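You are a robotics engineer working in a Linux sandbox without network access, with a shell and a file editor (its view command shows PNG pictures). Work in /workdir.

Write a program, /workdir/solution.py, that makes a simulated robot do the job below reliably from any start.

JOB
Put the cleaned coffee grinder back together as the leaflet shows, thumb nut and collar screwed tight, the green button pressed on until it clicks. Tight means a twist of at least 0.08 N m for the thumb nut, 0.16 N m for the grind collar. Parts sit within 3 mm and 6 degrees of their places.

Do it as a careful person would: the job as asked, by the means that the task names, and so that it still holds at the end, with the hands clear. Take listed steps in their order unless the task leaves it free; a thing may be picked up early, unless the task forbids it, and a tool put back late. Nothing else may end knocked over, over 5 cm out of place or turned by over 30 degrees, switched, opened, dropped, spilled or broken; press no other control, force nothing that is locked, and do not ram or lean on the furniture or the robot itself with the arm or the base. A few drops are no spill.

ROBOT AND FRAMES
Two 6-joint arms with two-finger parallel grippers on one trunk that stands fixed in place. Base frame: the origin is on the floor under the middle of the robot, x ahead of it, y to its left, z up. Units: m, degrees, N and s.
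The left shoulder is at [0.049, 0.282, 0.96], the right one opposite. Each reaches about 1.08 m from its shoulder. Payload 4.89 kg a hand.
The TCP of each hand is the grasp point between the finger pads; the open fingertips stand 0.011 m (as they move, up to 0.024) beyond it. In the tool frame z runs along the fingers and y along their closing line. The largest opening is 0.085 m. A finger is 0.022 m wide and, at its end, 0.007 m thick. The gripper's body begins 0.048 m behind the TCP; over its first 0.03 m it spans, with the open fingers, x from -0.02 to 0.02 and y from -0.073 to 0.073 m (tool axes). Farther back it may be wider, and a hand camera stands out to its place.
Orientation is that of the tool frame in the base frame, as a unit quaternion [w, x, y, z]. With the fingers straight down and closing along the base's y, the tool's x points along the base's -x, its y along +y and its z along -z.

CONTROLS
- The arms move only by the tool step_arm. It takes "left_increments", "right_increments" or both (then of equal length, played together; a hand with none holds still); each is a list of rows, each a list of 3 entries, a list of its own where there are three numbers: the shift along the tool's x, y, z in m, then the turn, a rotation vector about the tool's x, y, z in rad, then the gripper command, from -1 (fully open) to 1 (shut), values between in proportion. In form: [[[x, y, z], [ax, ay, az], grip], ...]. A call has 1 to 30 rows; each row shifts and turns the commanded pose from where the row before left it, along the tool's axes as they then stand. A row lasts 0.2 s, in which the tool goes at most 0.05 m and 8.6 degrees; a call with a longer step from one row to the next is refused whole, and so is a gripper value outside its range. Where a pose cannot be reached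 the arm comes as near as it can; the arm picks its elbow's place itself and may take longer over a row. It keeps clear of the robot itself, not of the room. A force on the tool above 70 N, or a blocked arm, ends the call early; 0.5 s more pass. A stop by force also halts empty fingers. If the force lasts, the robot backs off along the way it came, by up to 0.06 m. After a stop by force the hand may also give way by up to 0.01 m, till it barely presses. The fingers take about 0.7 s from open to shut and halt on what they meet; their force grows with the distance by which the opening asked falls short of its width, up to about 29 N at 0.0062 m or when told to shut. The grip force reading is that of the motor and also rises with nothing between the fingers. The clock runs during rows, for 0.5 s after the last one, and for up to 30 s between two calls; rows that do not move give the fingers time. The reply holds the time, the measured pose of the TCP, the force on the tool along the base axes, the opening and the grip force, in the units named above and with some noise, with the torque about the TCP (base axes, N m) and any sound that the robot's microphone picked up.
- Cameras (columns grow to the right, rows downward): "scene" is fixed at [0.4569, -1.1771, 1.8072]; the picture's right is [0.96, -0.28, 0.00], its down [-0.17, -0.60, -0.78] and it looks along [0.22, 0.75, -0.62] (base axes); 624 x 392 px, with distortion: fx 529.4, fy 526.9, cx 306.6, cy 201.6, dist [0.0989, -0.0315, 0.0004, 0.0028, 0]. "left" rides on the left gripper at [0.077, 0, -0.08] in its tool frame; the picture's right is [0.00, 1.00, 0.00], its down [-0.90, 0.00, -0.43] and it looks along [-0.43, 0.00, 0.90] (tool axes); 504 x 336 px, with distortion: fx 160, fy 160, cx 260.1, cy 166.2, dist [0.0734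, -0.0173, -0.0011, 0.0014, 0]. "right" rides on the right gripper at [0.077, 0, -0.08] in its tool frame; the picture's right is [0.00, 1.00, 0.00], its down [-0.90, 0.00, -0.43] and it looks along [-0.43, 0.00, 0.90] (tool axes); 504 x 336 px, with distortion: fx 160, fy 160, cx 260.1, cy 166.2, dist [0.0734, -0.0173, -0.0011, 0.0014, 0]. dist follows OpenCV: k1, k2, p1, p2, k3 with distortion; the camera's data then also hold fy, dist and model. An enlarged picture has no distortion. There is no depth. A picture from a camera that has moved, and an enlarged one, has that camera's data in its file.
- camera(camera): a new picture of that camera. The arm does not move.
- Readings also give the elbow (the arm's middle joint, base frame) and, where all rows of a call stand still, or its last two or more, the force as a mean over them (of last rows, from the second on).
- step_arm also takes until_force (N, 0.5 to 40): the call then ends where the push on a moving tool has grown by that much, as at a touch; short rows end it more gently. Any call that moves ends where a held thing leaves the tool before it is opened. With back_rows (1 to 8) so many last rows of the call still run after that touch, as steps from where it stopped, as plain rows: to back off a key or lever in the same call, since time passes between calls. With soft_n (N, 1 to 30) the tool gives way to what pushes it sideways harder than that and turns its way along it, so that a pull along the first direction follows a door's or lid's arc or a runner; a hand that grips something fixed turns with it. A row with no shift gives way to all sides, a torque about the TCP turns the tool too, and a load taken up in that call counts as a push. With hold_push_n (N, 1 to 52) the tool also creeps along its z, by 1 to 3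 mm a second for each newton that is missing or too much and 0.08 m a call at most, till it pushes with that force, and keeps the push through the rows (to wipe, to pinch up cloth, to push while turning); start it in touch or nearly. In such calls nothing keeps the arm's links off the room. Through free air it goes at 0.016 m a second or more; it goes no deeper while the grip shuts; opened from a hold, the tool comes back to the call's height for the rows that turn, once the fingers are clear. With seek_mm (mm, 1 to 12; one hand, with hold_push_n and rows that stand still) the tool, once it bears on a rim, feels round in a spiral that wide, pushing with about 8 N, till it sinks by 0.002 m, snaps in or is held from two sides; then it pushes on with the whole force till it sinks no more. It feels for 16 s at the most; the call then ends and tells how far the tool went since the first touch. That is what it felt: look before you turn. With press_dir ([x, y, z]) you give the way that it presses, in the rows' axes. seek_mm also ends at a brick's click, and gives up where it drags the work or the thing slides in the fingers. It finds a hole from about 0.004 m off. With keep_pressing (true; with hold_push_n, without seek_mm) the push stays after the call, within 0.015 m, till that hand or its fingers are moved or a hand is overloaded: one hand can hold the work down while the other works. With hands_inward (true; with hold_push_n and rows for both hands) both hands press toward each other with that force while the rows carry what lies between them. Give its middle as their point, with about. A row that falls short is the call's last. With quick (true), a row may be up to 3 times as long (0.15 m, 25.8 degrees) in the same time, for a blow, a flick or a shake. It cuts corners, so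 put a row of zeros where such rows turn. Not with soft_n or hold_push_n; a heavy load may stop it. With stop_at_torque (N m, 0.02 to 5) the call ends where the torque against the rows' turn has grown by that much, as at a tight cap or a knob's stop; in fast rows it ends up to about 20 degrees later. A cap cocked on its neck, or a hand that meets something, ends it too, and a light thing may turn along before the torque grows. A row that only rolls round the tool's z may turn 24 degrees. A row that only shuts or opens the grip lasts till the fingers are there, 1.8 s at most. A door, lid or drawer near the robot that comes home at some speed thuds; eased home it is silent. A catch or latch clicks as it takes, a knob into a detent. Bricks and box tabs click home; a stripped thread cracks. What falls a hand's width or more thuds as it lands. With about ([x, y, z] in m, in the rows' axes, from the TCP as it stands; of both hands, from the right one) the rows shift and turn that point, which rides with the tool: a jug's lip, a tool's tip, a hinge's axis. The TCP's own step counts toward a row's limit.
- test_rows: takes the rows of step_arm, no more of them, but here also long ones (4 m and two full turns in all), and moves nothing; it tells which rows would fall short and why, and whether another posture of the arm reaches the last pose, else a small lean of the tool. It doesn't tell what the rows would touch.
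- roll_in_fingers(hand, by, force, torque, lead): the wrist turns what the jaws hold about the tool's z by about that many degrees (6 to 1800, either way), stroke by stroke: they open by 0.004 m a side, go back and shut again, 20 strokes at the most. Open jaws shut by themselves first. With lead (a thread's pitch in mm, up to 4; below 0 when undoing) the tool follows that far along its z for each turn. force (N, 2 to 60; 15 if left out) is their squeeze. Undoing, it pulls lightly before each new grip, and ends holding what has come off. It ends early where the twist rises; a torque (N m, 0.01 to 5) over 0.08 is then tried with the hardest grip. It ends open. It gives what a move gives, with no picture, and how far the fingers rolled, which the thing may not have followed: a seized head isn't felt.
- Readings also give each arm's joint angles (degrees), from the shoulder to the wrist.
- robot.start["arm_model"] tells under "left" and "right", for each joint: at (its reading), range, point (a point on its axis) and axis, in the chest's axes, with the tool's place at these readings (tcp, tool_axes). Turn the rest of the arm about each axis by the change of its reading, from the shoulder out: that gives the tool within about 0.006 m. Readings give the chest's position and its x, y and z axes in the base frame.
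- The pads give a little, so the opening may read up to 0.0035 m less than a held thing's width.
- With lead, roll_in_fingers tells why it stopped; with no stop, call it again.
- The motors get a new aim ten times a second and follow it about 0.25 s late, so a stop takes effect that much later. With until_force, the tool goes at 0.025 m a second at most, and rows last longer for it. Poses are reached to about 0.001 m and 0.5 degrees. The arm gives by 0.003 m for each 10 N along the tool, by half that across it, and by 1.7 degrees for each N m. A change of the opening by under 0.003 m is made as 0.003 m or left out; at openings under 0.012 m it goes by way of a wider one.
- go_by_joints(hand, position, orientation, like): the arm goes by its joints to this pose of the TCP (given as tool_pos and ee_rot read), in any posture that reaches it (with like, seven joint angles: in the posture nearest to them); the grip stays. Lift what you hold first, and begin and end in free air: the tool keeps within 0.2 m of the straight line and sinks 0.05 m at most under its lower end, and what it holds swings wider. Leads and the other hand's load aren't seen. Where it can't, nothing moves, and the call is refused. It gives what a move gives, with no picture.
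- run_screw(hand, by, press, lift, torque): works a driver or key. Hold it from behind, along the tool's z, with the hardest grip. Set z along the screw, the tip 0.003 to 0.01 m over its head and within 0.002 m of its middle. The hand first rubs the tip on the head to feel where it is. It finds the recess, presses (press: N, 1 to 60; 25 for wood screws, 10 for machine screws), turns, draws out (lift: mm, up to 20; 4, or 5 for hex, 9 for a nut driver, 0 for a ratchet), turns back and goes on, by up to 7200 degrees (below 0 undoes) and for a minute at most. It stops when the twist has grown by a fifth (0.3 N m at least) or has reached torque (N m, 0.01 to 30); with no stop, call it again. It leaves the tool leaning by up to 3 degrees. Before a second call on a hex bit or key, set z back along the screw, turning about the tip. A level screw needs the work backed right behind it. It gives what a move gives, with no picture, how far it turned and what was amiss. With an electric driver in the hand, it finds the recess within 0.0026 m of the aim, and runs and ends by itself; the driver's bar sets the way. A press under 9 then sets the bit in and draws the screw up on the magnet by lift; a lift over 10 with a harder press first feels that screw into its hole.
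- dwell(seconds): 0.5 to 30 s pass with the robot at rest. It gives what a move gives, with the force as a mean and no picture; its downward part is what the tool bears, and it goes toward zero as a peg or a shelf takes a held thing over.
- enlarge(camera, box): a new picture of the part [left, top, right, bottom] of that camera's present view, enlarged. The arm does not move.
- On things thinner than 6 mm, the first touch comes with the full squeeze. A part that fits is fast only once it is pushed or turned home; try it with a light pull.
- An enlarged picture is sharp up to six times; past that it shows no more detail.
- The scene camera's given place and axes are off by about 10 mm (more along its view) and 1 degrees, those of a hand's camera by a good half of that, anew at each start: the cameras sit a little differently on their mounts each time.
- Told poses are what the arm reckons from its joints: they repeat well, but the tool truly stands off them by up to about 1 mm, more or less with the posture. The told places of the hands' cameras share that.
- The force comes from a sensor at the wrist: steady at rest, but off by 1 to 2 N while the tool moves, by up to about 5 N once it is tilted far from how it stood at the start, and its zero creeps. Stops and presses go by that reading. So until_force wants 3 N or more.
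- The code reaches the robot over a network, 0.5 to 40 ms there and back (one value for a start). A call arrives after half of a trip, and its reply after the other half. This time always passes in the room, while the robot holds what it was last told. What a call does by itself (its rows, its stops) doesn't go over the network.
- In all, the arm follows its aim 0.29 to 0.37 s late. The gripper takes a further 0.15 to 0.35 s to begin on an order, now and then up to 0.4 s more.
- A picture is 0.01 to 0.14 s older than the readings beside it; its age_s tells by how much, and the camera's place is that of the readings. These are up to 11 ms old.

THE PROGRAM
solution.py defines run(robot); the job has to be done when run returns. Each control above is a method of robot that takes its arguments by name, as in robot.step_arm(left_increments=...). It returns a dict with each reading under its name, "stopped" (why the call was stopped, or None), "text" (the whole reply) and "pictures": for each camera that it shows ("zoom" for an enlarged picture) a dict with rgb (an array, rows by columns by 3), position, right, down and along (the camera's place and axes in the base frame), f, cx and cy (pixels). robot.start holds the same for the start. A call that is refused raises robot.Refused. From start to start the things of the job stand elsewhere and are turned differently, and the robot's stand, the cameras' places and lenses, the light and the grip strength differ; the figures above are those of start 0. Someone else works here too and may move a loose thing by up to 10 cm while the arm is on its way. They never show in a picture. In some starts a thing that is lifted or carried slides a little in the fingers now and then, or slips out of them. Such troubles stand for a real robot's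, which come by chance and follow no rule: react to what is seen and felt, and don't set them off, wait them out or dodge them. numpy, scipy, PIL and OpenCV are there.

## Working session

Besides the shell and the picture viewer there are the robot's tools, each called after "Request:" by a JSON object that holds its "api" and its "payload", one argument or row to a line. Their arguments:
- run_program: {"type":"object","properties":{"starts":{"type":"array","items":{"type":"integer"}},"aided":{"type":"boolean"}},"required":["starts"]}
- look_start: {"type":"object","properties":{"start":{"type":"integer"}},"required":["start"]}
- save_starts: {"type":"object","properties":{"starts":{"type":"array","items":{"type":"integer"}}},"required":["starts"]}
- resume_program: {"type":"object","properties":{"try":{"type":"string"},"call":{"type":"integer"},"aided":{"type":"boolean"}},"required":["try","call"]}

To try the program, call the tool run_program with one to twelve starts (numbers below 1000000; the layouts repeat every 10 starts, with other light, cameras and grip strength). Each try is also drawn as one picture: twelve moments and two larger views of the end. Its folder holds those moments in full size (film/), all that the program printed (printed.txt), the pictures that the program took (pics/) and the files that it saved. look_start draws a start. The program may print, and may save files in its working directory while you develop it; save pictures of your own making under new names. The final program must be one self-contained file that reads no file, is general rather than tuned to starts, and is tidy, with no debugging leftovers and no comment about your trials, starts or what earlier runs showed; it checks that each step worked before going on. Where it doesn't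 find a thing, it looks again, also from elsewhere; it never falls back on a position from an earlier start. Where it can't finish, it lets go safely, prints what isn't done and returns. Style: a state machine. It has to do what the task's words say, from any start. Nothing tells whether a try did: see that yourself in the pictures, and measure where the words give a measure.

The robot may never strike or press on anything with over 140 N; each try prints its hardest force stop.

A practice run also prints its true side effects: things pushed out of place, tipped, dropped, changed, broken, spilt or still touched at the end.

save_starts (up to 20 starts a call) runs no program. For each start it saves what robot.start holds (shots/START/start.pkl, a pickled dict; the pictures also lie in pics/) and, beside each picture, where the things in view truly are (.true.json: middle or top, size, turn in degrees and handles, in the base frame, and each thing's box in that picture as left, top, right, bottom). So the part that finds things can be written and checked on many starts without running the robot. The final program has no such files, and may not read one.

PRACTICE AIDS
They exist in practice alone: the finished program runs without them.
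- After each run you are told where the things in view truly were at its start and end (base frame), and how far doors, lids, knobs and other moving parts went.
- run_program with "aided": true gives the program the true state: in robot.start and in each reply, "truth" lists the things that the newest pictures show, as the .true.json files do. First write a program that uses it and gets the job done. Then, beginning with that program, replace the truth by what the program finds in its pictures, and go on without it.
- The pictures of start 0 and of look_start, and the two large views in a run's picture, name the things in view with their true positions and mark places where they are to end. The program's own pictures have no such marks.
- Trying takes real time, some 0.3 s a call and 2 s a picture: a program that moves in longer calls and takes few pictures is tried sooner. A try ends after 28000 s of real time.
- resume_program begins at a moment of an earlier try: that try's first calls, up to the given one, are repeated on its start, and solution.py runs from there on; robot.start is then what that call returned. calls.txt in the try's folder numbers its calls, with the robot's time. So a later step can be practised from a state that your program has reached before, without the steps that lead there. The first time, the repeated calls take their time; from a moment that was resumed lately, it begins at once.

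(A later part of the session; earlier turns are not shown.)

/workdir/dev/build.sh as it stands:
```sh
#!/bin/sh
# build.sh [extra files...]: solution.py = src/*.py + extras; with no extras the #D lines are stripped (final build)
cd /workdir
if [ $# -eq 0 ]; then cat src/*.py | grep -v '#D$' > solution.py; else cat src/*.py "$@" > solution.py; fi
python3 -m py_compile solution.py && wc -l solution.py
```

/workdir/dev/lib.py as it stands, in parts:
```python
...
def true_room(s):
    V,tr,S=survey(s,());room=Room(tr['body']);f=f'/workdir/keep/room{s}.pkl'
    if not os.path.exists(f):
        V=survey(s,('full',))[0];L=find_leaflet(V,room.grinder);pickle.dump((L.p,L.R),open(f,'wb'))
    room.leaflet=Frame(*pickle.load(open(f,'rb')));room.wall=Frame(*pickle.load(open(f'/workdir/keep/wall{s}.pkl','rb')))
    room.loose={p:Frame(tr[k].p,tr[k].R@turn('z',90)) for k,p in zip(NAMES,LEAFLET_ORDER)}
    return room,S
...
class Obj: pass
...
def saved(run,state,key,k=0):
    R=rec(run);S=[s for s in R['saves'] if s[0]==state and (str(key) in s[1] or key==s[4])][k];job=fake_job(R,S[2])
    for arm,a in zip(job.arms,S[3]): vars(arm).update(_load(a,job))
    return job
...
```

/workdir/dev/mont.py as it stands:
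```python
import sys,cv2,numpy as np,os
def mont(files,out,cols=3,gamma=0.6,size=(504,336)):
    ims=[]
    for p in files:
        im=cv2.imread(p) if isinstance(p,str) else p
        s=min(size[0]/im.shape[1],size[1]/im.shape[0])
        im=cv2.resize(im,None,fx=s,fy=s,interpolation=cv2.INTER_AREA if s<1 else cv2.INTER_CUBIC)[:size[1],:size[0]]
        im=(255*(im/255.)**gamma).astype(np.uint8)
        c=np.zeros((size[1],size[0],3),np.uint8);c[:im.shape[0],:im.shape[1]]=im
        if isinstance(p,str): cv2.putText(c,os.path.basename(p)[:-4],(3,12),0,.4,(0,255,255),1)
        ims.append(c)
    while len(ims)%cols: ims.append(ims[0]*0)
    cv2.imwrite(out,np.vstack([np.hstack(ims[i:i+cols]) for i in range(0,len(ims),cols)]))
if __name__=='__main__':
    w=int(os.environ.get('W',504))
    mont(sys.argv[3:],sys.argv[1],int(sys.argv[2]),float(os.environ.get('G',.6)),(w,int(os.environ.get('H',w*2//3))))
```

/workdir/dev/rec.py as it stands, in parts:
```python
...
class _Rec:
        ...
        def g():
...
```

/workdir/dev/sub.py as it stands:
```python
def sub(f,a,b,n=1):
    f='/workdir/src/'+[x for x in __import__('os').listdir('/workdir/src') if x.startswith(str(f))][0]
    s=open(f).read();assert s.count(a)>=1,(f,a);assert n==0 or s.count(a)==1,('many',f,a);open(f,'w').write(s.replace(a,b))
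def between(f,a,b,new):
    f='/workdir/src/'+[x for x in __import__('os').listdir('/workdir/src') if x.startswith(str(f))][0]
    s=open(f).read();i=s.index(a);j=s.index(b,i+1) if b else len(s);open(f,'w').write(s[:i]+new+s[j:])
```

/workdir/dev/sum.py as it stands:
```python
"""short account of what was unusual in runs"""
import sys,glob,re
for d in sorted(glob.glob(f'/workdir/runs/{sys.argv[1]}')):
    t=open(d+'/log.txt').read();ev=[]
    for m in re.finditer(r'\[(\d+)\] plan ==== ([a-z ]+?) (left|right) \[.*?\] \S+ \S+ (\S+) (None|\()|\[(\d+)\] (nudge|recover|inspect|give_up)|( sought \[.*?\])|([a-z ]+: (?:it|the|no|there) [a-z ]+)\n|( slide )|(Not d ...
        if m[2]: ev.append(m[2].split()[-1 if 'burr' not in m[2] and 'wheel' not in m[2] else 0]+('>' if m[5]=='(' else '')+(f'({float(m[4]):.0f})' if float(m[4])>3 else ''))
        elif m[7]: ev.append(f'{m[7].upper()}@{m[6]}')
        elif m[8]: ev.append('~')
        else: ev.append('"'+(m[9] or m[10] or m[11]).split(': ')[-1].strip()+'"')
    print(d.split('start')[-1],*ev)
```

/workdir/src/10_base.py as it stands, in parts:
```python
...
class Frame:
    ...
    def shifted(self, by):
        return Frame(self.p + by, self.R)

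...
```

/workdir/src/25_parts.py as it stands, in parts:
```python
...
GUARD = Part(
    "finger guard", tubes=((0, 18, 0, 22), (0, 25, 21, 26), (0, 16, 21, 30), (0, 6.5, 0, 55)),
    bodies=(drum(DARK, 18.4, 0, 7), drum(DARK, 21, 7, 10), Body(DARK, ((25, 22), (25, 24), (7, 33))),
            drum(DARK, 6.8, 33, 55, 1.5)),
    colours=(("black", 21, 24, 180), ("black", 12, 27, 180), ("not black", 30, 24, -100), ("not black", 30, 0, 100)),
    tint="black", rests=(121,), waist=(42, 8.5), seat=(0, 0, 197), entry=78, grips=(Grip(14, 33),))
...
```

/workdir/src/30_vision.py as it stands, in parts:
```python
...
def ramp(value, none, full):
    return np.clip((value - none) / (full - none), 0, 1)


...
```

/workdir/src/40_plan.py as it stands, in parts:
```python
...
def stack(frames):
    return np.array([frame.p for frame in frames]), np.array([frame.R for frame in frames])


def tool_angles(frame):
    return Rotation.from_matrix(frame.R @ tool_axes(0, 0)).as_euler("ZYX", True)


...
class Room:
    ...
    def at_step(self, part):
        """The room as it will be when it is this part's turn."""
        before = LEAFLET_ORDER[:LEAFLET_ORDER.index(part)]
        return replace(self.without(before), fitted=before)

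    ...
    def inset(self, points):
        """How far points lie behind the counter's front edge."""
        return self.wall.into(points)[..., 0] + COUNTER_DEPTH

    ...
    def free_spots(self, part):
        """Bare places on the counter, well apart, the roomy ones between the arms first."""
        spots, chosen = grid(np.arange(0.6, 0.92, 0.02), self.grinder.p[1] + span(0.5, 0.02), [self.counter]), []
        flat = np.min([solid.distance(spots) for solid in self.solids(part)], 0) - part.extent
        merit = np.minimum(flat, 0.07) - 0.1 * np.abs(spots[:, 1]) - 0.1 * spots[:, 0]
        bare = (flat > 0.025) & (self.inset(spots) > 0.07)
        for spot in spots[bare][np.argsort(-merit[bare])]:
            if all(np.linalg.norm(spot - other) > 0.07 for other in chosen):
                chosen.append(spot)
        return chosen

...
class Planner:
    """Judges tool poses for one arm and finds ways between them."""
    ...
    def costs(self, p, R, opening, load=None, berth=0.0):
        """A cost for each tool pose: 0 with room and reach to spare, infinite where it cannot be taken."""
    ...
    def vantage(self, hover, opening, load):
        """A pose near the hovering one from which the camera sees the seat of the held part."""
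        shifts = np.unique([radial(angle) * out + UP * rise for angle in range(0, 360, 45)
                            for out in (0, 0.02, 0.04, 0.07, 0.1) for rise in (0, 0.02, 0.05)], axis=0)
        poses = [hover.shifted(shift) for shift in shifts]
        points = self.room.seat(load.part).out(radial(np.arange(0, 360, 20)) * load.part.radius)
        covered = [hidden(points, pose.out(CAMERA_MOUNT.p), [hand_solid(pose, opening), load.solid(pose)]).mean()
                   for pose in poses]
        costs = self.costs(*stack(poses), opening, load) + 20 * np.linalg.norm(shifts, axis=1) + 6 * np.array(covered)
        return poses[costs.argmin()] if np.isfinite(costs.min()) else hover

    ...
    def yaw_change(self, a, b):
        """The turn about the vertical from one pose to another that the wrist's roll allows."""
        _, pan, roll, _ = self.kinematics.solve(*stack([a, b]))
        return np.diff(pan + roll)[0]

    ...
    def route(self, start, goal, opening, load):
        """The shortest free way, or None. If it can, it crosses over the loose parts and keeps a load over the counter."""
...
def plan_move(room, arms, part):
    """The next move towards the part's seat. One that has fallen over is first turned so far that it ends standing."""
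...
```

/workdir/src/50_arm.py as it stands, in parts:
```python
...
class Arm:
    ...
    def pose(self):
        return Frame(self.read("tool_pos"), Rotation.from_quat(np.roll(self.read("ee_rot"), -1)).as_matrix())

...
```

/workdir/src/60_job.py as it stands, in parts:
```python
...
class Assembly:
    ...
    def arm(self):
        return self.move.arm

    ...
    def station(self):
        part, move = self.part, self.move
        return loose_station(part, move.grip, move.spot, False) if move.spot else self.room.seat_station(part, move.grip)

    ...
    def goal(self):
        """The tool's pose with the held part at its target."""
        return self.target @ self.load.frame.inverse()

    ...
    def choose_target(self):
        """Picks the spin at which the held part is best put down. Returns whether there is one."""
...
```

```bash
cd /workdir && dev/py <<'E'
for run,name in (('050_start112','ring'),('050_start117','cup'),('050_start111','cup'),('050_start118','lid'),('063_start142','guard')):
    R=rec(run);n=len([s for s in R['saves'] if s[0].lower()=='carry' and name in s[1]]);key=[s[0] for s in R['saves'] if s[0].lower()=='carry'][0]
    for k in range(n):
        job=saved(run,key,name,k);job.__class__=Assembly;arm=job.arm;job.choose_target();t=time.time()
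        hover=job.goal.shifted(job.station.track[-1]);P=Planner(arm,job.room);g=hover if job.move.spot else P.vantage(hover,arm.opening,job.load)
        w=P.route(arm.pose,g,arm.opening,job.load)
        I=job.room.inset(np.array([f.p for f in [arm.pose]+w]))
        print(run,name,len(w),I[[0,-1]],I.min().round(2),max(f.p[2] for f in w).round(2),round(P.yaw_change(arm.pose,g)),round(time.time()-t,1),tool_angles(arm.pose),tool_angles(g),arm.pose.p,g.p)
E
```

```text
050_start112 ring 59 [0.22 0.16] -0.08 1.2 -269 7.6 [88.33 29.82 -0.28] [-177.12   29.82   -0.28] [0.88 0.09 0.9 ] [ 0.8  -0.    1.06]
050_start112 ring 34 [0.2  0.08] 0.08 0.96 229 0.5 [-94.64 -37.64   0.04] [135.1   -0.14   0.12] [0.85 0.05 0.92] [0.74 0.13 0.92]
050_start112 ring 16 [0.11 0.11] 0.11 0.97 22 0.3 [-134.47   47.9     0.83] [-111.93  -42.09   -0.02] [0.76 0.09 0.91] [0.82 0.43 0.89]
050_start112 ring 13 [0.11 0.16] 0.11 1.07 -22 0.4 [137.87  30.06  -0.02] [115.17  29.99  -0.13] [0.82 0.43 0.9 ] [0.81 0.   1.07]
050_start117 cup 55 [0.35 0.05] 0.04 1.19 -308 1.0 [150.35  20.14   0.03] [-155.16   20.22   -0.12] [0.96 0.13 0.94] [ 0.7  -0.11  0.92]
050_start111 cup 56 [0.33 0.05] 0.05 1.19 -320 0.9 [149.95  20.11  -0.15] [-167.26   20.11   -0.15] [0.96 0.1  0.94] [ 0.67 -0.06  0.92]
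050_start118 lid 15 [0.04 0.01] 0.01 1.2 4 0.3 [112.21  30.05   0.05] [116.09  30.05   0.05] [ 0.75 -0.25  0.9 ] [0.67 0.15 1.16]
063_start142 guard 7 [0.05 0.07] 0.05 0.97 0 0.3 [ 0.11 -0.23  0.23] [ 0.11 -0.23  0.23] [0.75 0.32 0.92] [0.74 0.13 0.93]
063_start142 guard 13 [0.07 0.07] 0.07 1.02 -67 0.4 [ 0.11 -0.23  0.23] [-67.39  -0.23   0.23] [0.74 0.13 0.9 ] [ 0.68 -0.21  0.93]
```

```bash
cd /workdir && cat > dev/t_relay.py <<'E'
from lib import *
def arms_of(S):
    rb=Obj();rb.start=S;return [Arm(rb,'left'),Arm(rb,'right')]
for k in (1,2,7):
    room,S=true_room(k);arms=arms_of(S);room=room.at_step(GUARD);m=plan_move(room,arms,GUARD)
    print(k,round(m.cost,2),m.spot and (m.spot.p,room.inset(m.spot.p).round(2)),room.inset(np.array(room.free_spots(GUARD)[:6])))
E
cd dev; python3 t_relay.py; cd ..; python3 - <<'E'
import sys; sys.path.insert(0,'dev')
from sub import *
sub(40,'''        """Bare places on the counter, well apart, the roomy ones between the arms first."""''','''        """Bare places on the counter, well apart, the roomy ones between the arms and away from the edge first."""''')
sub(40,'''        merit = np.minimum(flat, 0.07) - 0.1 * np.abs(spots[:, 1]) - 0.1 * spots[:, 0]
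''','''        merit = np.minimum(flat, np.minimum(self.inset(spots) / 2, 0.07)) - 0.1 * np.abs(spots[:, 1]) - 0.1 * spots[:, 0]
''')
sub(40,'''        costs = self.costs(*stack(poses), opening, load) + 20 * np.linalg.norm(shifts, axis=1) + 6 * np.array(covered)
''','''        costs = (self.costs(*stack(poses), opening, load) + 20 * np.linalg.norm(shifts, axis=1) + 6 * np.array(covered)
                 + ramp(self.room.inset(hover.p + shifts), 0.1, 0))
''')
E
dev/build.sh dev/rec.py; cd dev; python3 t_relay.py
```

```text
1 6.98 (array([0.7 , 0.12, 0.82]), np.float64(0.07)) [0.07 0.15 0.11 0.08 0.09 0.23]
2 6.19 (array([0.74, 0.13, 0.82]), np.float64(0.08)) [0.08 0.07 0.16 0.11 0.09 0.07]
7 5.83 (array([0.7 , 0.07, 0.82]), np.float64(0.08)) [0.08 0.07 0.16 0.07 0.15 0.12]
2280 solution.py
1 6.98 (array([0.78, 0.12, 0.82]), np.float64(0.15)) [0.15 0.15 0.23 0.15 0.23 0.29]
2 6.19 (array([0.8 , 0.13, 0.82]), np.float64(0.14)) [0.14 0.22 0.14 0.11 0.22 0.17]
7 5.83 (array([0.76, 0.07, 0.82]), np.float64(0.14)) [0.14 0.15 0.22 0.15 0.23 0.3 ]
```

Request:
{"api": "run_program", "payload": {
  "starts": [143,148,149,150,151,152,153,154,155,156,157,158],
  "aided": true
}}

```text
start 143: the program ran to its end; ended at 793 s after 405 calls; force stops 0; side effects: none; picture: runs/064_start143/film.png
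truly, at the start (base frame, m): grinder body middle [0.736, -0.103, 0.917], turned -98.0 degrees; paddle wheel middle [0.943, -0.124, 0.828], turned -55.0 degrees; cone burr middle [0.801, 0.029, 0.831], turned -63.0 degrees; ring burr middle [0.92, 0.197, 0.835], turned 102.0 degrees; gasket middle [0.771, 0.264, 0.827], turned -87.0 degrees; bean hopper middle [0.674, -0.278, 0.864], turned -85.0 degrees; finger guard middle [0.936, 0.083, 0.849], turned 27.0 degrees; hopper lid middle [0.62, -0.617, 0.836], turned 76.0 degrees; grounds cup middle [0.905, 0.333, 0.857], turned -126.0 degrees; thumb nut middle [0.626, -0.383, 0.829], turned 29.0 degrees; grind collar middle [0.652, 0.098, 0.847], turned -73.0 degrees; start button middle [0.728, 0.167, 0.829], turned 28.0 degrees
truly, at the end (base frame, m): grinder body middle [0.736, -0.103, 0.917], turned -98.0 degrees; paddle wheel middle [0.776, -0.108, 0.978], turned -56.0 degrees; cone burr middle [0.776, -0.108, 0.993], turned -65.0 degrees; ring burr middle [0.775, -0.108, 0.993], turned 84.0 degrees; gasket middle [0.776, -0.108, 1.006], turned -87.0 degrees; bean hopper middle [0.775, -0.108, 1.054], turned -84.0 degrees; finger guard middle [0.775, -0.109, 1.046], turned 27.0 degrees; hopper lid middle [0.776, -0.108, 1.104], turned 120.0 degrees; grounds cup middle [0.691, -0.097, 0.871], turned -140.0 degrees; grind collar middle [0.775, -0.108, 0.997], turned -71.0 degrees; start button middle [0.648, -0.143, 0.844], turned 27.0 degrees
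truly, parts that move: top workshop drawer slides from 0 (shut) to 306 (open) mm: 0 at the start, 0 to 0 on the way, 0 at the end; top plan drawer slides from 0 (shut) to 306 (open) mm: 0 at the start, 0 to 0 on the way, 0 at the end; third workshop drawer slides from 0 (shut) to 306 (open) mm: 0 at the start, 0 to 0 on the way, 0 at the end; third plan drawer slides from 0 (shut) to 306 (open) mm: 0 at the start, 0 to 0 on the way, 0 at the end; top guest drawer slides from 0 (shut) to 306 (open) mm: 0 at the start, 0 to 0 on the way, 0 at the end; third guest drawer slides from 0 (shut) to 306 (open) mm: 0 at the start, 0 to 0 on the way, 0 at the end
last finish:hopper lid calls 405 time 793.1 cpu 47

start 148: the program ran to its end; ended at 746 s after 385 calls; force stops 0; side effects: none; picture: runs/064_start148/film.png
truly, at the start (base frame, m): grinder body middle [0.809, 0.144, 0.917], turned 96.0 degrees; paddle wheel middle [0.74, 0.367, 0.828], turned 87.0 degrees; cone burr middle [0.718, 0.494, 0.831], turned -156.0 degrees; ring burr middle [0.859, 0.337, 0.835], turned 136.0 degrees; gasket middle [0.809, 0.595, 0.827], turned 151.0 degrees; bean hopper middle [0.765, -0.041, 0.864], turned -73.0 degrees; finger guard middle [0.756, 0.274, 0.849], turned -124.0 degrees; hopper lid middle [0.752, -0.259, 0.836], turned 72.0 degrees; grounds cup middle [1.018, 0.26, 0.857], turned 5.0 degrees; thumb nut middle [0.775, -0.144, 0.829], turned -30.0 degrees; grind collar middle [0.803, 0.48, 0.847], turned -19.0 degrees; start button middle [0.952, 0.391, 0.829], turned -126.0 degrees
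truly, at the end (base frame, m): grinder body middle [0.809, 0.144, 0.917], turned 96.0 degrees; paddle wheel middle [0.769, 0.14, 0.978], turned 89.0 degrees; cone burr middle [0.77, 0.14, 0.993], turned -159.0 degrees; ring burr middle [0.77, 0.14, 0.993], turned 94.0 degrees; gasket middle [0.769, 0.14, 1.006], turned 145.0 degrees; bean hopper middle [0.77, 0.14, 1.054], turned -75.0 degrees; finger guard middle [0.77, 0.14, 1.046], turned -125.0 degrees; hopper lid middle [0.77, 0.141, 1.104], turned 71.0 degrees; grounds cup middle [0.856, 0.148, 0.871], turned -68.0 degrees; grind collar middle [0.77, 0.14, 0.997], turned -19.0 degrees; start button middle [0.884, 0.204, 0.844], turned -165.0 degrees
truly, parts that move: top workshop drawer slides from 0 (shut) to 306 (open) mm: 0 at the start, 0 to 0 on the way, 0 at the end; top plan drawer slides from 0 (shut) to 306 (open) mm: 0 at the start, 0 to 0 on the way, 0 at the end; third workshop drawer slides from 0 (shut) to 306 (open) mm: 0 at the start, 0 to 0 on the way, 0 at the end; third plan drawer slides from 0 (shut) to 306 (open) mm: 0 at the start, 0 to 0 on the way, 0 at the end; top guest drawer slides from 0 (shut) to 306 (open) mm: 0 at the start, 0 to 0 on the way, 0 at the end; third guest drawer slides from 0 (shut) to 306 (open) mm: 0 at the start, 0 to 0 on the way, 0 at the end
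last finish:hopper lid calls 385 time 746.4 cpu 47

start 149: the program ran to its end; ended at 846 s after 455 calls; force stops 0; side effects: none; picture: runs/064_start149/film.png
truly, at the start (base frame, m): grinder body middle [0.864, 0.03, 0.917], turned 59.0 degrees; paddle wheel middle [0.645, 0.296, 0.828], turned -55.0 degrees; cone burr middle [0.717, 0.486, 0.831], turned -46.0 degrees; ring burr middle [0.726, 0.236, 0.835], turned 75.0 degrees; gasket middle [0.851, 0.297, 0.827], turned 149.0 degrees; bean hopper middle [0.703, -0.193, 0.864], turned 165.0 degrees; finger guard middle [0.802, 0.373, 0.849], turned 90.0 degrees; hopper lid middle [0.698, -0.476, 0.836], turned -121.0 degrees; grounds cup middle [0.867, 0.196, 0.857], turned 35.0 degrees; thumb nut middle [0.683, -0.318, 0.829], turned -105.0 degrees; grind collar middle [0.956, 0.346, 0.847], turned 174.0 degrees; start button middle [0.661, 0.105, 0.829], turned 74.0 degrees
truly, at the end (base frame, m): grinder body middle [0.809, 0.064, 0.917], turned 38.0 degrees; paddle wheel middle [0.785, 0.096, 0.978], turned -56.0 degrees; cone burr middle [0.785, 0.095, 0.993], turned -45.0 degrees; ring burr middle [0.785, 0.096, 0.993], turned 36.0 degrees; gasket middle [0.785, 0.096, 1.006], turned 148.0 degrees; bean hopper middle [0.785, 0.095, 1.054], turned 166.0 degrees; finger guard middle [0.785, 0.095, 1.046], turned 90.0 degrees; hopper lid middle [0.784, 0.095, 1.104], turned -119.0 degrees; grounds cup middle [0.839, 0.027, 0.871], turned 35.0 degrees; grind collar middle [0.785, 0.096, 0.997], turned 177.0 degrees; start button middle [0.9, 0.032, 0.844], turned 82.0 degrees
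truly, parts that move: top plan drawer slides from 0 (shut) to 306 (open) mm: 0 at the start, 0 to 0 on the way, 0 at the end; third plan drawer slides from 0 (shut) to 306 (open) mm: 0 at the start, 0 to 0 on the way, 0 at the end; top workshop drawer slides from 0 (shut) to 306 (open) mm: 0 at the start, 0 to 0 on the way, 0 at the end; top guest drawer slides from 0 (shut) to 306 (open) mm: 0 at the start, 0 to 0 on the way, 0 at the end; third workshop drawer slides from 0 (shut) to 306 (open) mm: 0 at the start, 0 to 0 on the way, 0 at the end; third guest drawer slides from 0 (shut) to 306 (open) mm: 0 at the start, 0 to 0 on the way, 0 at the end; top spare drawer slides from 0 (shut) to 306 (open) mm: 0 at the start, 0 to 0 on the way, 0 at the end
last finish:hopper lid calls 455 time 845.6 cpu 69

start 150: the program ran to its end; ended at 861 s after 464 calls; force stops 0; side effects: none; picture: runs/064_start150/film.png
truly, at the start (base frame, m): grinder body middle [0.762, -0.008, 0.917], turned 81.0 degrees; paddle wheel middle [0.906, 0.119, 0.828], turned 94.0 degrees; cone burr middle [0.662, 0.183, 0.831], turned -159.0 degrees; ring burr middle [0.879, 0.443, 0.835], turned 49.0 degrees; gasket middle [0.847, 0.344, 0.827], turned -137.0 degrees; bean hopper middle [0.751, -0.294, 0.864], turned 88.0 degrees; finger guard middle [0.908, 0.214, 0.849], turned 73.0 degrees; hopper lid middle [0.81, -0.542, 0.836], turned -64.0 degrees; grounds cup middle [0.968, 0.05, 0.857], turned -6.0 degrees; thumb nut middle [0.837, -0.399, 0.829], turned 148.0 degrees; grind collar middle [0.7, 0.387, 0.847], turned -159.0 degrees; start button middle [0.758, 0.159, 0.829], turned 58.0 degrees
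truly, at the end (base frame, m): grinder body middle [0.762, -0.008, 0.917], turned 81.0 degrees; paddle wheel middle [0.723, -0.002, 0.978], turned 98.0 degrees; cone burr middle [0.723, -0.001, 0.993], turned -167.0 degrees; ring burr middle [0.722, -0.002, 0.993], turned 81.0 degrees; gasket middle [0.722, -0.001, 1.006], turned -145.0 degrees; bean hopper middle [0.723, -0.002, 1.054], turned 86.0 degrees; finger guard middle [0.723, -0.001, 1.046], turned 76.0 degrees; hopper lid middle [0.723, -0.002, 1.104], turned -65.0 degrees; grounds cup middle [0.809, -0.014, 0.871], turned 47.0 degrees; grind collar middle [0.723, -0.002, 0.997], turned -156.0 degrees; start button middle [0.851, 0.03, 0.844], turned 56.0 degrees
truly, parts that move: top plan drawer slides from 0 (shut) to 306 (open) mm: 0 at the start, 0 to 0 on the way, 0 at the end; top workshop drawer slides from 0 (shut) to 306 (open) mm: 0 at the start, 0 to 0 on the way, 0 at the end; third plan drawer slides from 0 (shut) to 306 (open) mm: 0 at the start, 0 to 0 on the way, 0 at the end; third workshop drawer slides from 0 (shut) to 306 (open) mm: 0 at the start, 0 to 0 on the way, 0 at the end; top guest drawer slides from 0 (shut) to 306 (open) mm: 0 at the start, 0 to 0 on the way, 0 at the end; third guest drawer slides from 0 (shut) to 306 (open) mm: 0 at the start, 0 to 0 on the way, 0 at the end; top spare drawer slides from 0 (shut) to 306 (open) mm: 0 at the start, 0 to 0 on the way, 0 at the end
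last finish:hopper lid calls 464 time 861.2 cpu 63

start 151: the program ran to its end; ended at 991 s after 533 calls; force stops 0; side effects: none; picture: runs/064_start151/film.png
truly, at the start (base frame, m): grinder body middle [0.789, -0.059, 0.917], turned -92.0 degrees; paddle wheel middle [0.82, 0.122, 0.828], turned -105.0 degrees; cone burr middle [0.684, 0.214, 0.831], turned 55.0 degrees; ring burr middle [0.744, 0.42, 0.835], turned 85.0 degrees; gasket middle [0.901, 0.197, 0.827], turned -33.0 degrees; bean hopper middle [0.731, -0.256, 0.864], turned 176.0 degrees; finger guard middle [0.996, 0.195, 0.849], turned 63.0 degrees; hopper lid middle [0.705, -0.476, 0.836], turned 166.0 degrees; grounds cup middle [0.964, 0.103, 0.857], turned -73.0 degrees; thumb nut middle [0.765, -0.368, 0.829], turned 34.0 degrees; grind collar middle [0.77, 0.286, 0.847], turned -44.0 degrees; start button middle [0.863, 0.32, 0.829], turned -4.0 degrees
truly, at the end (base frame, m): grinder body middle [0.789, -0.059, 0.917], turned -92.0 degrees; paddle wheel middle [0.829, -0.06, 0.978], turned -85.0 degrees; cone burr middle [0.829, -0.06, 0.993], turned 60.0 degrees; ring burr middle [0.829, -0.06, 0.993], turned 88.0 degrees; gasket middle [0.829, -0.061, 1.006], turned -39.0 degrees; bean hopper middle [0.829, -0.061, 1.054], turned 172.0 degrees; finger guard middle [0.829, -0.061, 1.046], turned 60.0 degrees; hopper lid middle [0.829, -0.062, 1.104], turned 163.0 degrees; grounds cup middle [0.744, -0.057, 0.871], turned -74.0 degrees; grind collar middle [0.829, -0.06, 0.997], turned -44.0 degrees; start button middle [0.706, -0.107, 0.844], turned -6.0 degrees
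truly, parts that move: top workshop drawer slides from 0 (shut) to 306 (open) mm: 0 at the start, 0 to 0 on the way, 0 at the end; top plan drawer slides from 0 (shut) to 306 (open) mm: 0 at the start, 0 to 0 on the way, 0 at the end; third workshop drawer slides from 0 (shut) to 306 (open) mm: 0 at the start, 0 to 0 on the way, 0 at the end; top guest drawer slides from 0 (shut) to 306 (open) mm: 0 at the start, 0 to 0 on the way, 0 at the end; third plan drawer slides from 0 (shut) to 306 (open) mm: 0 at the start, 0 to 0 on the way, 0 at the end; third guest drawer slides from 0 (shut) to 306 (open) mm: 0 at the start, 0 to 0 on the way, 0 at the end; top spare drawer slides from 0 (shut) to 306 (open) mm: 0 at the start, 0 to 0 on the way, 0 at the end
last finish:hopper lid calls 533 time 991.4 cpu 48

start 152: the program ran to its end; ended at 906 s after 459 calls; force stops 0; side effects: none; picture: runs/064_start152/film.png
truly, at the start (base frame, m): grinder body middle [0.82, -0.048, 0.917], turned -95.0 degrees; paddle wheel middle [0.73, 0.1, 0.828], turned 35.0 degrees; cone burr middle [0.805, 0.068, 0.831], turned -111.0 degrees; ring burr middle [0.876, 0.087, 0.835], turned -9.0 degrees; gasket middle [0.994, 0.011, 0.827], turned -77.0 degrees; bean hopper middle [0.711, -0.205, 0.864], turned -74.0 degrees; finger guard middle [0.746, 0.324, 0.849], turned -161.0 degrees; hopper lid middle [0.642, -0.528, 0.836], turned 164.0 degrees; grounds cup middle [1.001, 0.223, 0.857], turned -166.0 degrees; thumb nut middle [0.753, -0.358, 0.829], turned 104.0 degrees; grind collar middle [0.825, 0.235, 0.847], turned 112.0 degrees; start button middle [0.901, 0.177, 0.829], turned 84.0 degrees
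truly, at the end (base frame, m): grinder body middle [0.821, -0.046, 0.917], turned -96.0 degrees; paddle wheel middle [0.861, -0.051, 0.978], turned 32.0 degrees; cone burr middle [0.861, -0.051, 0.993], turned -109.0 degrees; ring burr middle [0.861, -0.051, 0.993], turned 83.0 degrees; gasket middle [0.86, -0.05, 1.006], turned -74.0 degrees; bean hopper middle [0.861, -0.05, 1.054], turned -71.0 degrees; finger guard middle [0.861, -0.051, 1.046], turned -161.0 degrees; hopper lid middle [0.862, -0.05, 1.104], turned 165.0 degrees; grounds cup middle [0.776, -0.042, 0.871], turned -171.0 degrees; grind collar middle [0.861, -0.051, 0.997], turned 115.0 degrees; start button middle [0.735, -0.089, 0.844], turned 86.0 degrees
truly, parts that move: top workshop drawer slides from 0 (shut) to 306 (open) mm: 0 at the start, 0 to 0 on the way, 0 at the end; top plan drawer slides from 0 (shut) to 306 (open) mm: 0 at the start, 0 to 0 on the way, 0 at the end; third workshop drawer slides from 0 (shut) to 306 (open) mm: 0 at the start, 0 to 0 on the way, 0 at the end; third plan drawer slides from 0 (shut) to 306 (open) mm: 0 at the start, 0 to 0 on the way, 0 at the end; top guest drawer slides from 0 (shut) to 306 (open) mm: 0 at the start, 0 to 0 on the way, 0 at the end; third guest drawer slides from 0 (shut) to 306 (open) mm: 0 at the start, 0 to 0 on the way, 0 at the end; top spare drawer slides from 0 (shut) to 306 (open) mm: 0 at the start, 0 to 0 on the way, 0 at the end
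last finish:hopper lid calls 459 time 906.2 cpu 56

start 153: the program ran to its end; ended at 703 s after 403 calls; force stops 0; side effects: none; picture: runs/064_start153/film.png
truly, at the start (base frame, m): grinder body middle [0.736, -0.103, 0.917], turned -98.0 degrees; paddle wheel middle [0.943, -0.124, 0.828], turned -55.0 degrees; cone burr middle [0.801, 0.029, 0.831], turned -63.0 degrees; ring burr middle [0.92, 0.197, 0.835], turned 102.0 degrees; gasket middle [0.771, 0.264, 0.827], turned -87.0 degrees; bean hopper middle [0.674, -0.278, 0.864], turned -85.0 degrees; finger guard middle [0.936, 0.083, 0.849], turned 27.0 degrees; hopper lid middle [0.62, -0.617, 0.836], turned 76.0 degrees; grounds cup middle [0.905, 0.333, 0.857], turned -126.0 degrees; thumb nut middle [0.626, -0.383, 0.829], turned 29.0 degrees; grind collar middle [0.652, 0.098, 0.847], turned -73.0 degrees; start button middle [0.728, 0.167, 0.829], turned 28.0 degrees
truly, at the end (base frame, m): grinder body middle [0.741, -0.102, 0.917], turned -104.0 degrees; ring burr middle [0.781, -0.11, 1.026], turned 70.0 degrees; gasket middle [0.78, -0.107, 1.04], turned -95.0 degrees; bean hopper middle [0.674, -0.278, 0.864], turned -85.0 degrees; finger guard middle [0.936, 0.083, 0.849], turned 27.0 degrees; hopper lid middle [0.62, -0.617, 0.836], turned 76.0 degrees; grounds cup middle [0.692, -0.085, 0.874], turned -146.0 degrees; grind collar middle [0.78, -0.112, 1.001], turned -80.0 degrees; start button middle [0.649, -0.132, 0.844], turned 21.0 degrees
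truly, parts that move: top workshop drawer slides from 0 (shut) to 306 (open) mm: 0 at the start, 0 to 0 on the way, 0 at the end; top plan drawer slides from 0 (shut) to 306 (open) mm: 0 at the start, 0 to 0 on the way, 0 at the end; third workshop drawer slides from 0 (shut) to 306 (open) mm: 0 at the start, 0 to 0 on the way, 0 at the end; third plan drawer slides from 0 (shut) to 306 (open) mm: 0 at the start, 0 to 0 on the way, 0 at the end; top guest drawer slides from 0 (shut) to 306 (open) mm: 0 at the start, 0 to 0 on the way, 0 at the end; third guest drawer slides from 0 (shut) to 306 (open) mm: 0 at the start, 0 to 0 on the way, 0 at the end
last finish:grind collar calls 403 time 702.9 cpu 86

start 154: the program ran to its end; ended at 791 s after 441 calls; force stops 0; side effects: none; picture: runs/064_start154/film.png
truly, at the start (base frame, m): grinder body middle [0.793, 0.203, 0.917], turned -82.0 degrees; paddle wheel middle [0.98, 0.251, 0.828], turned 77.0 degrees; cone burr middle [0.732, 0.579, 0.831], turned -163.0 degrees; ring burr middle [0.598, 0.583, 0.835], turned -4.0 degrees; gasket middle [0.637, 0.33, 0.827], turned -74.0 degrees; bean hopper middle [0.736, 0.014, 0.864], turned -65.0 degrees; finger guard middle [0.733, 0.345, 0.849], turned 144.0 degrees; hopper lid middle [0.77, -0.127, 0.836], turned -72.0 degrees; grounds cup middle [0.683, 0.436, 0.857], turned -57.0 degrees; thumb nut middle [0.861, -0.207, 0.829], turned -106.0 degrees; grind collar middle [0.848, 0.365, 0.847], turned 49.0 degrees; start button middle [0.776, 0.495, 0.829], turned 120.0 degrees
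truly, at the end (base frame, m): grinder body middle [0.793, 0.203, 0.917], turned -82.0 degrees; paddle wheel middle [0.833, 0.208, 0.978], turned 77.0 degrees; cone burr middle [0.833, 0.208, 0.993], turned -166.0 degrees; ring burr middle [0.832, 0.208, 0.993], turned -80.0 degrees; gasket middle [0.833, 0.208, 1.006], turned -80.0 degrees; bean hopper middle [0.833, 0.208, 1.054], turned -65.0 degrees; finger guard middle [0.832, 0.208, 1.046], turned 144.0 degrees; hopper lid middle [0.833, 0.208, 1.104], turned -72.0 degrees; grounds cup middle [0.748, 0.196, 0.871], turned -72.0 degrees; thumb nut middle [0.833, 0.208, 1.009], turned -106.0 degrees; grind collar middle [0.833, 0.208, 0.997], turned 52.0 degrees; start button middle [0.72, 0.14, 0.844], turned 121.0 degrees
truly, parts that move: top workshop drawer slides from 0 (shut) to 306 (open) mm: 0 at the start, 0 to 0 on the way, 0 at the end; top plan drawer slides from 0 (shut) to 306 (open) mm: 0 at the start, 0 to 0 on the way, 0 at the end; third workshop drawer slides from 0 (shut) to 306 (open) mm: 0 at the start, 0 to 0 on the way, 0 at the end; third plan drawer slides from 0 (shut) to 306 (open) mm: 0 at the start, 0 to 0 on the way, 0 at the end; top guest drawer slides from 0 (shut) to 306 (open) mm: 0 at the start, 0 to 0 on the way, 0 at the end; third guest drawer slides from 0 (shut) to 306 (open) mm: 0 at the start, 0 to 0 on the way, 0 at the end; top spare drawer slides from 0 (shut) to 306 (open) mm: 0 at the start, 0 to 0 on the way, 0 at the end
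last finish:hopper lid calls 441 time 791.1 cpu 44

start 155: the program ran to its end; ended at 712 s after 380 calls; force stops 0; side effects: none; picture: runs/064_start155/film.png
truly, at the start (base frame, m): grinder body middle [0.795, -0.243, 0.917], turned 82.0 degrees; paddle wheel middle [0.843, 0.034, 0.828], turned 123.0 degrees; cone burr middle [0.806, 0.219, 0.831], turned 40.0 degrees; ring burr middle [0.823, -0.085, 0.835], turned 165.0 degrees; gasket middle [1.014, -0.002, 0.827], turned -164.0 degrees; bean hopper middle [0.677, -0.461, 0.864], turned 69.0 degrees; finger guard middle [0.727, 0.148, 0.849], turned 75.0 degrees; hopper lid middle [0.627, -0.636, 0.836], turned 177.0 degrees; grounds cup middle [0.907, -0.099, 0.857], turned 96.0 degrees; thumb nut middle [0.662, -0.198, 0.829], turned -79.0 degrees; grind collar middle [0.984, 0.194, 0.847], turned -129.0 degrees; start button middle [0.846, -0.033, 0.829], turned -164.0 degrees
truly, at the end (base frame, m): grinder body middle [0.795, -0.243, 0.917], turned 82.0 degrees; paddle wheel middle [0.756, -0.237, 0.978], turned 123.0 degrees; cone burr middle [0.756, -0.238, 0.993], turned 48.0 degrees; ring burr middle [0.756, -0.238, 0.993], turned 82.0 degrees; gasket middle [0.756, -0.237, 1.006], turned 175.0 degrees; bean hopper middle [0.756, -0.236, 1.054], turned 70.0 degrees; finger guard middle [0.757, -0.236, 1.046], turned 75.0 degrees; hopper lid middle [0.756, -0.236, 1.104], turned 177.0 degrees; grounds cup middle [0.842, -0.25, 0.871], turned -121.0 degrees; thumb nut middle [0.756, -0.237, 1.009], turned -79.0 degrees; grind collar middle [0.756, -0.237, 0.997], turned -130.0 degrees; start button middle [0.882, -0.202, 0.844], turned -119.0 degrees
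truly, parts that move: top plan drawer slides from 0 (shut) to 306 (open) mm: 0 at the start, 0 to 0 on the way, 0 at the end; top workshop drawer slides from 0 (shut) to 306 (open) mm: 0 at the start, 0 to 0 on the way, 0 at the end; third plan drawer slides from 0 (shut) to 306 (open) mm: 0 at the start, 0 to 0 on the way, 0 at the end; third workshop drawer slides from 0 (shut) to 306 (open) mm: 0 at the start, 0 to 0 on the way, 0 at the end; top guest drawer slides from 0 (shut) to 306 (open) mm: 0 at the start, 0 to 0 on the way, 0 at the end; third guest drawer slides from 0 (shut) to 306 (open) mm: 0 at the start, 0 to 0 on the way, 0 at the end; top spare drawer slides from 0 (shut) to 306 (open) mm: 0 at the start, 0 to 0 on the way, 0 at the end
last finish:hopper lid calls 380 time 712.2 cpu 41

start 156: the program ran to its end; ended at 1025 s after 565 calls; force stops 0; side effects: none; picture: runs/064_start156/film.png
truly, at the start (base frame, m): grinder body middle [0.797, 0.066, 0.917], turned -66.0 degrees; paddle wheel middle [0.969, 0.019, 0.828], turned 29.0 degrees; cone burr middle [0.967, 0.297, 0.831], turned 85.0 degrees; ring burr middle [0.741, 0.369, 0.835], turned 162.0 degrees; gasket middle [0.827, 0.416, 0.827], turned 29.0 degrees; bean hopper middle [0.735, -0.186, 0.864], turned -103.0 degrees; finger guard middle [0.916, 0.439, 0.849], turned -167.0 degrees; hopper lid middle [0.772, -0.511, 0.836], turned -72.0 degrees; grounds cup middle [0.849, 0.29, 0.857], turned 43.0 degrees; thumb nut middle [0.67, -0.088, 0.829], turned -66.0 degrees; grind collar middle [0.968, 0.15, 0.847], turned 94.0 degrees; start button middle [0.647, 0.012, 0.829], turned -134.0 degrees
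truly, at the end (base frame, m): grinder body middle [0.779, 0.078, 0.917], turned -64.0 degrees; paddle wheel middle [0.815, 0.096, 0.978], turned 27.0 degrees; cone burr middle [0.815, 0.095, 0.993], turned 92.0 degrees; ring burr middle [0.816, 0.095, 0.993], turned 116.0 degrees; gasket middle [0.816, 0.096, 1.006], turned 25.0 degrees; bean hopper middle [0.815, 0.095, 1.054], turned -97.0 degrees; finger guard middle [0.815, 0.096, 1.046], turned -165.0 degrees; hopper lid middle [0.815, 0.095, 1.104], turned -69.0 degrees; grounds cup middle [0.739, 0.057, 0.871], turned 47.0 degrees; thumb nut middle [0.815, 0.096, 1.009], turned -59.0 degrees; grind collar middle [0.815, 0.096, 0.997], turned 100.0 degrees; start button middle [0.729, -0.004, 0.844], turned -138.0 degrees
truly, parts that move: top plan drawer slides from 0 (shut) to 306 (open) mm: 0 at the start, 0 to 0 on the way, 0 at the end; third plan drawer slides from 0 (shut) to 306 (open) mm: 0 at the start, 0 to 0 on the way, 0 at the end; top guest drawer slides from 0 (shut) to 306 (open) mm: 0 at the start, 0 to 0 on the way, 0 at the end; top workshop drawer slides from 0 (shut) to 306 (open) mm: 0 at the start, 0 to 0 on the way, 0 at the end; third workshop drawer slides from 0 (shut) to 306 (open) mm: 0 at the start, 0 to 0 on the way, 0 at the end; top spare drawer slides from 0 (shut) to 306 (open) mm: 0 at the start, 0 to 0 on the way, 0 at the end; third guest drawer slides from 0 (shut) to 306 (open) mm: 0 at the start, 0 to 0 on the way, 0 at the end
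last finish:hopper lid calls 565 time 1025.0 cpu 97

start 157: the program ran to its end; ended at 866 s after 462 calls; force stops 0; side effects: none; picture: runs/064_start157/film.png
truly, at the start (base frame, m): grinder body middle [0.818, -0.096, 0.917], turned -81.0 degrees; paddle wheel middle [0.744, 0.236, 0.828], turned -22.0 degrees; cone burr middle [0.714, 0.014, 0.831], turned 72.0 degrees; ring burr middle [0.78, 0.114, 0.835], turned -18.0 degrees; gasket middle [1.005, 0.001, 0.827], turned 114.0 degrees; bean hopper middle [0.758, -0.268, 0.864], turned -18.0 degrees; finger guard middle [0.902, 0.344, 0.849], turned -34.0 degrees; hopper lid middle [0.836, -0.596, 0.836], turned -16.0 degrees; grounds cup middle [0.959, 0.13, 0.857], turned 103.0 degrees; thumb nut middle [0.819, -0.395, 0.829], turned -174.0 degrees; grind collar middle [0.749, 0.347, 0.847], turned -131.0 degrees; start button middle [0.719, 0.167, 0.829], turned 24.0 degrees
truly, at the end (base frame, m): grinder body middle [0.818, -0.096, 0.917], turned -81.0 degrees; paddle wheel middle [0.857, -0.09, 0.978], turned -21.0 degrees; cone burr middle [0.858, -0.09, 0.993], turned 65.0 degrees; ring burr middle [0.858, -0.089, 0.993], turned -82.0 degrees; gasket middle [0.858, -0.089, 1.006], turned 99.0 degrees; bean hopper middle [0.857, -0.09, 1.054], turned -16.0 degrees; finger guard middle [0.858, -0.09, 1.046], turned -33.0 degrees; hopper lid middle [0.857, -0.089, 1.104], turned -15.0 degrees; grounds cup middle [0.773, -0.104, 0.871], turned 157.0 degrees; grind collar middle [0.857, -0.09, 0.997], turned -122.0 degrees; start button middle [0.746, -0.161, 0.844], turned 25.0 degrees
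truly, parts that move: top workshop drawer slides from 0 (shut) to 306 (open) mm: 0 at the start, 0 to 0 on the way, 0 at the end; top plan drawer slides from 0 (shut) to 306 (open) mm: 0 at the start, 0 to 0 on the way, 0 at the end; third workshop drawer slides from 0 (shut) to 306 (open) mm: 0 at the start, 0 to 0 on the way, 0 at the end; third plan drawer slides from 0 (shut) to 306 (open) mm: 0 at the start, 0 to 0 on the way, 0 at the end; top guest drawer slides from 0 (shut) to 306 (open) mm: 0 at the start, 0 to 0 on the way, 0 at the end; third guest drawer slides from 0 (shut) to 306 (open) mm: 0 at the start, 0 to 0 on the way, 0 at the end; top spare drawer slides from 0 (shut) to 306 (open) mm: 0 at the start, 0 to 0 on the way, 0 at the end
last finish:hopper lid calls 462 time 866.1 cpu 47

start 158: the program ran to its end; ended at 729 s after 392 calls; force stops 0; side effects: none; picture: runs/064_start158/film.png
truly, at the start (base frame, m): grinder body middle [0.809, 0.144, 0.917], turned 96.0 degrees; paddle wheel middle [0.74, 0.367, 0.828], turned 87.0 degrees; cone burr middle [0.718, 0.494, 0.831], turned -156.0 degrees; ring burr middle [0.859, 0.337, 0.835], turned 136.0 degrees; gasket middle [0.809, 0.595, 0.827], turned 151.0 degrees; bean hopper middle [0.765, -0.041, 0.864], turned -73.0 degrees; finger guard middle [0.756, 0.274, 0.849], turned -124.0 degrees; hopper lid middle [0.752, -0.259, 0.836], turned 72.0 degrees; grounds cup middle [1.018, 0.26, 0.857], turned 5.0 degrees; thumb nut middle [0.775, -0.144, 0.829], turned -30.0 degrees; grind collar middle [0.803, 0.48, 0.847], turned -19.0 degrees; start button middle [0.952, 0.391, 0.829], turned -126.0 degrees
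truly, at the end (base frame, m): grinder body middle [0.808, 0.146, 0.917], turned 97.0 degrees; paddle wheel middle [0.769, 0.141, 0.978], turned 90.0 degrees; cone burr middle [0.769, 0.14, 0.993], turned -160.0 degrees; ring burr middle [0.769, 0.141, 0.993], turned 95.0 degrees; gasket middle [0.768, 0.141, 1.006], turned 148.0 degrees; bean hopper middle [0.768, 0.141, 1.054], turned -75.0 degrees; finger guard middle [0.768, 0.141, 1.046], turned -125.0 degrees; hopper lid middle [0.769, 0.141, 1.104], turned 71.0 degrees; grounds cup middle [0.854, 0.15, 0.871], turned -67.0 degrees; grind collar middle [0.769, 0.141, 0.997], turned -17.0 degrees; start button middle [0.883, 0.207, 0.844], turned -133.0 degrees
truly, parts that move: top workshop drawer slides from 0 (shut) to 306 (open) mm: 0 at the start, 0 to 0 on the way, 0 at the end; top plan drawer slides from 0 (shut) to 306 (open) mm: 0 at the start, 0 to 0 on the way, 0 at the end; third plan drawer slides from 0 (shut) to 306 (open) mm: 0 at the start, 0 to 0 on the way, 0 at the end; third workshop drawer slides from 0 (shut) to 306 (open) mm: 0 at the start, 0 to 0 on the way, 0 at the end; top guest drawer slides from 0 (shut) to 306 (open) mm: 0 at the start, 0 to 0 on the way, 0 at the end; third guest drawer slides from 0 (shut) to 306 (open) mm: 0 at the start, 0 to 0 on the way, 0 at the end
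last finish:hopper lid calls 392 time 729.3 cpu 45
```

```bash
cd /workdir; python3 dev/sum.py '064_*' | cut -c1-330; grep -A75 "==== gasket" runs/064_start153/log.txt | grep -v "^ seen" | cut -c1-200 | head -70
```

```text
143 button cup paddle cone nut ring gasket NUDGE@267 collar hopper guard(3) lid "put together"
148 button cup(6) paddle cone nut ring ~ gasket collar hopper guard lid "put together"
149 "slide" button cup>(6) cup paddle cone nut ring gasket collar hopper guard lid "put together"
150 button cup(7) paddle paddle cone nut ring gasket NUDGE@296 NUDGE@310 collar hopper guard lid INSPECT@432 lid "put together"
151 button cup paddle cone nut ring gasket collar hopper ~ guard>(7) guard lid "put together"
152 button cup paddle cone nut ring gasket(3) collar hopper ~ guard>(6) guard lid "put together"
153 button cup paddle cone nut ring gasket NUDGE@268 collar "the grinder is not where it was" collar(3) "the grinder is not where it was" "it is not on its seat" RECOVER@314 GIVE_UP@399 "Not done"
154 button cup paddle ~ cone nut ring gasket collar hopper guard guard lid "put together"
155 button cup paddle cone nut ring gasket(3) collar hopper guard lid "put together"
156 "slide" button cup paddle(5) paddle(4) paddle(5) ~ cone INSPECT@168 cone nut ring "it slipped out of the fingers" RECOVER@302 INSPECT@327 ring>(5) INSPECT@355 ring> INSPECT@378 ring ring gasket collar hopper ~ guard guard lid "put together"
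157 button cup paddle paddle cone nut ring ~ gasket collar hopper guard>(6) guard lid "put together"
158 button button cup(6) paddle cone nut ring gasket collar hopper guard lid "put together"
[240] next_part [240] plan ==== gasket left [105.  20.   0.] 36 -20 0.46 None
[240] approach  seen gasket [ 0.89 -1.35] 0.93
[245] grasp    [247] stop: row 8 (left hand): touch
 counter [-0.41 -0.16 -4.3 ] [ 0.8 -0.1  2.1]
 width 0.0368 3.5 [0.34 0.01 1.57] [-0.61 -0.16  1.8 ]
[250] carry [252] align  grinder [-0.7  -0.09  0.82] -0.53 0.85
 in hand [ 0.52  0.6  -1.24] 0.0 0.88
[258] seat  down [ 0.23 -0.98  7.82] [0.6 0.  1.3]
[259] release [261] check  sits [ 1.17 -2.14  3.49] 9.5 0.96 False
 grinder [ 0.16  0.55 -0.8 ] 0.41 0.37
 sits [ 1.41 -1.93  2.64] 8.9 0.96 False
    truth xy [ 2.09 -3.31] z [177. 198.] tilt 9 yaw 11 body [0.736, -0.103] -98.0
[268] nudge    [272] stop: row 10 (left hand): touch
 nudge [ 2.1 -6.2 -1. ] [0.82 0.22 1.38]
[275] check  sits [-0.72  1.48  0.6 ] 0.0 0.94 False
    truth xy [-0.45  0.37] z [179. 190.] tilt 0 yaw 12 body [0.736, -0.103] -98.0
[276] next_part [276] plan ==== grind collar right [0. 0. 0.] 60 0 0.01 None
[276] approach  seen grind collar [ 1.13 -1.62] 0.91
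[282] grasp  width 0.0596 40.1 [-0.31 -0.29  0.18] [-0.62 -0.15 -0.45]
[285] carry [287] align  grinder [ 0.22 -2.61  0.56] -0.36 0.79
 in hand [-0.07 -0.28 -1.14] 0.0 0.69
[293] seat    [294] stop: row 28 (right hand): touch
 down [-0.48 -0.8   3.61] [-0.2  0.   0.4]
[294] release [296] check  sits [-6.5  18.07 17.54] 24.5 0.43 True
 grinder [ 2.41 -4.93 -0.72] -0.52 0.13
grind collar: the grinder is not where it was
 sits [-4.59  1.97 -0.69] 0.0 0.43 True
    truth xy [-0.26  0.27] z [154. 204.] tilt 0 yaw 24 body [0.741, -0.102] -104.0
[303] next_part [303] plan ==== grind collar right [171.96   0.     0.  ] 60 0 3.01 None
[303] approach  seen grind collar [-4.39  5.82] 0.23
[307] check  sits [18.48  6.78  9.58] 25.0 0.32 True
 grinder [-0.66  1.73 -0.28] -2.62 0.21
grind collar: the grinder is not where it was
 sits [ 0.25  0.04 -0.1 ] 0.0 0.23 True
grind collar: it is not on its seat
[314] recover [314] survey grinder scores [np.float64(0.24), np.float64(0.23), np.float64(0.21), np.float64(0.19)] 0.23 [ 12. -10.   0.]
[321] survey grinder scores [np.float64(0.22), np.float64(0.22), np.float64(0.19), np.float64(0.17)] 0.19 [ 12. -10.   0.]
[327] survey grinder scores [np.float64(0.26), np.float64(0.24), np.float64(0.21), np.float64(0.21)] 0.24 [21.  8.  0.]
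[333] survey grinder scores [np.float64(0.24), np.float64(0.2), np.float64(0.2), np.float64(0.17)] 0.24 [33. 30.  0.]
[339] survey grinder scores [np.float64(0.24), np.float64(0.23), np.float64(0.2), np.float64(0.19)] 0.24 [ 12. -10.   0.]
[345] survey grinder scores [np.float64(0.21), np.float64(0.21), np.float64(0.18), np.float64(0.16)] 0.19 [ 12. -10.   0.]
[351] survey grinder scores [np.float64(0.25), np.float64(0.24), np.float64(0.21), np.float64(0.21)] 0.24 [20. 18.  0.]
[357] survey grinder scores [np.float64(0.24), np.float64(0.21), np.float64(0.21), np.float64(0.17)] 0.23 [33. 30.  0.]
[363] survey grinder scores [np.float64(0.24), np.float64(0.23), np.float64(0.2), np.float64(0.19)] 0.24 [ 12. -10.   0.]
[369] survey grinder scores [np.float64(0.21), np.float64(0.21), np.float64(0.18), np.float64(0.16)] 0.19 [ 12. -10.   0.]
[375] survey grinder scores [np.float64(0.25), np.float64(0.24), np.float64(0.21), np.float64(0.21)] 0.24 [21. 10.  0.]
[381] survey grinder scores [np.float64(0.24), np.float64(0.21), np.float64(0.2), np.float64(0.18)] 0.24 [32. 30.  0.]
[387] survey grinder scores [np.float64(0.25), np.float64(0.24), np.float64(0.21), np.float64(0.19)] 0.24 [ 12. -10.   0.]
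[393] survey grinder scores [np.float64(0.2), np.float64(0.2), np.float64(0.18), np.float64(0.18)] 0.19 [2. 0. 0.]
[399] give_up [399] finish Not done: still to be fitted are grind collar, bean hopper, finger guard, hopper lid.
```

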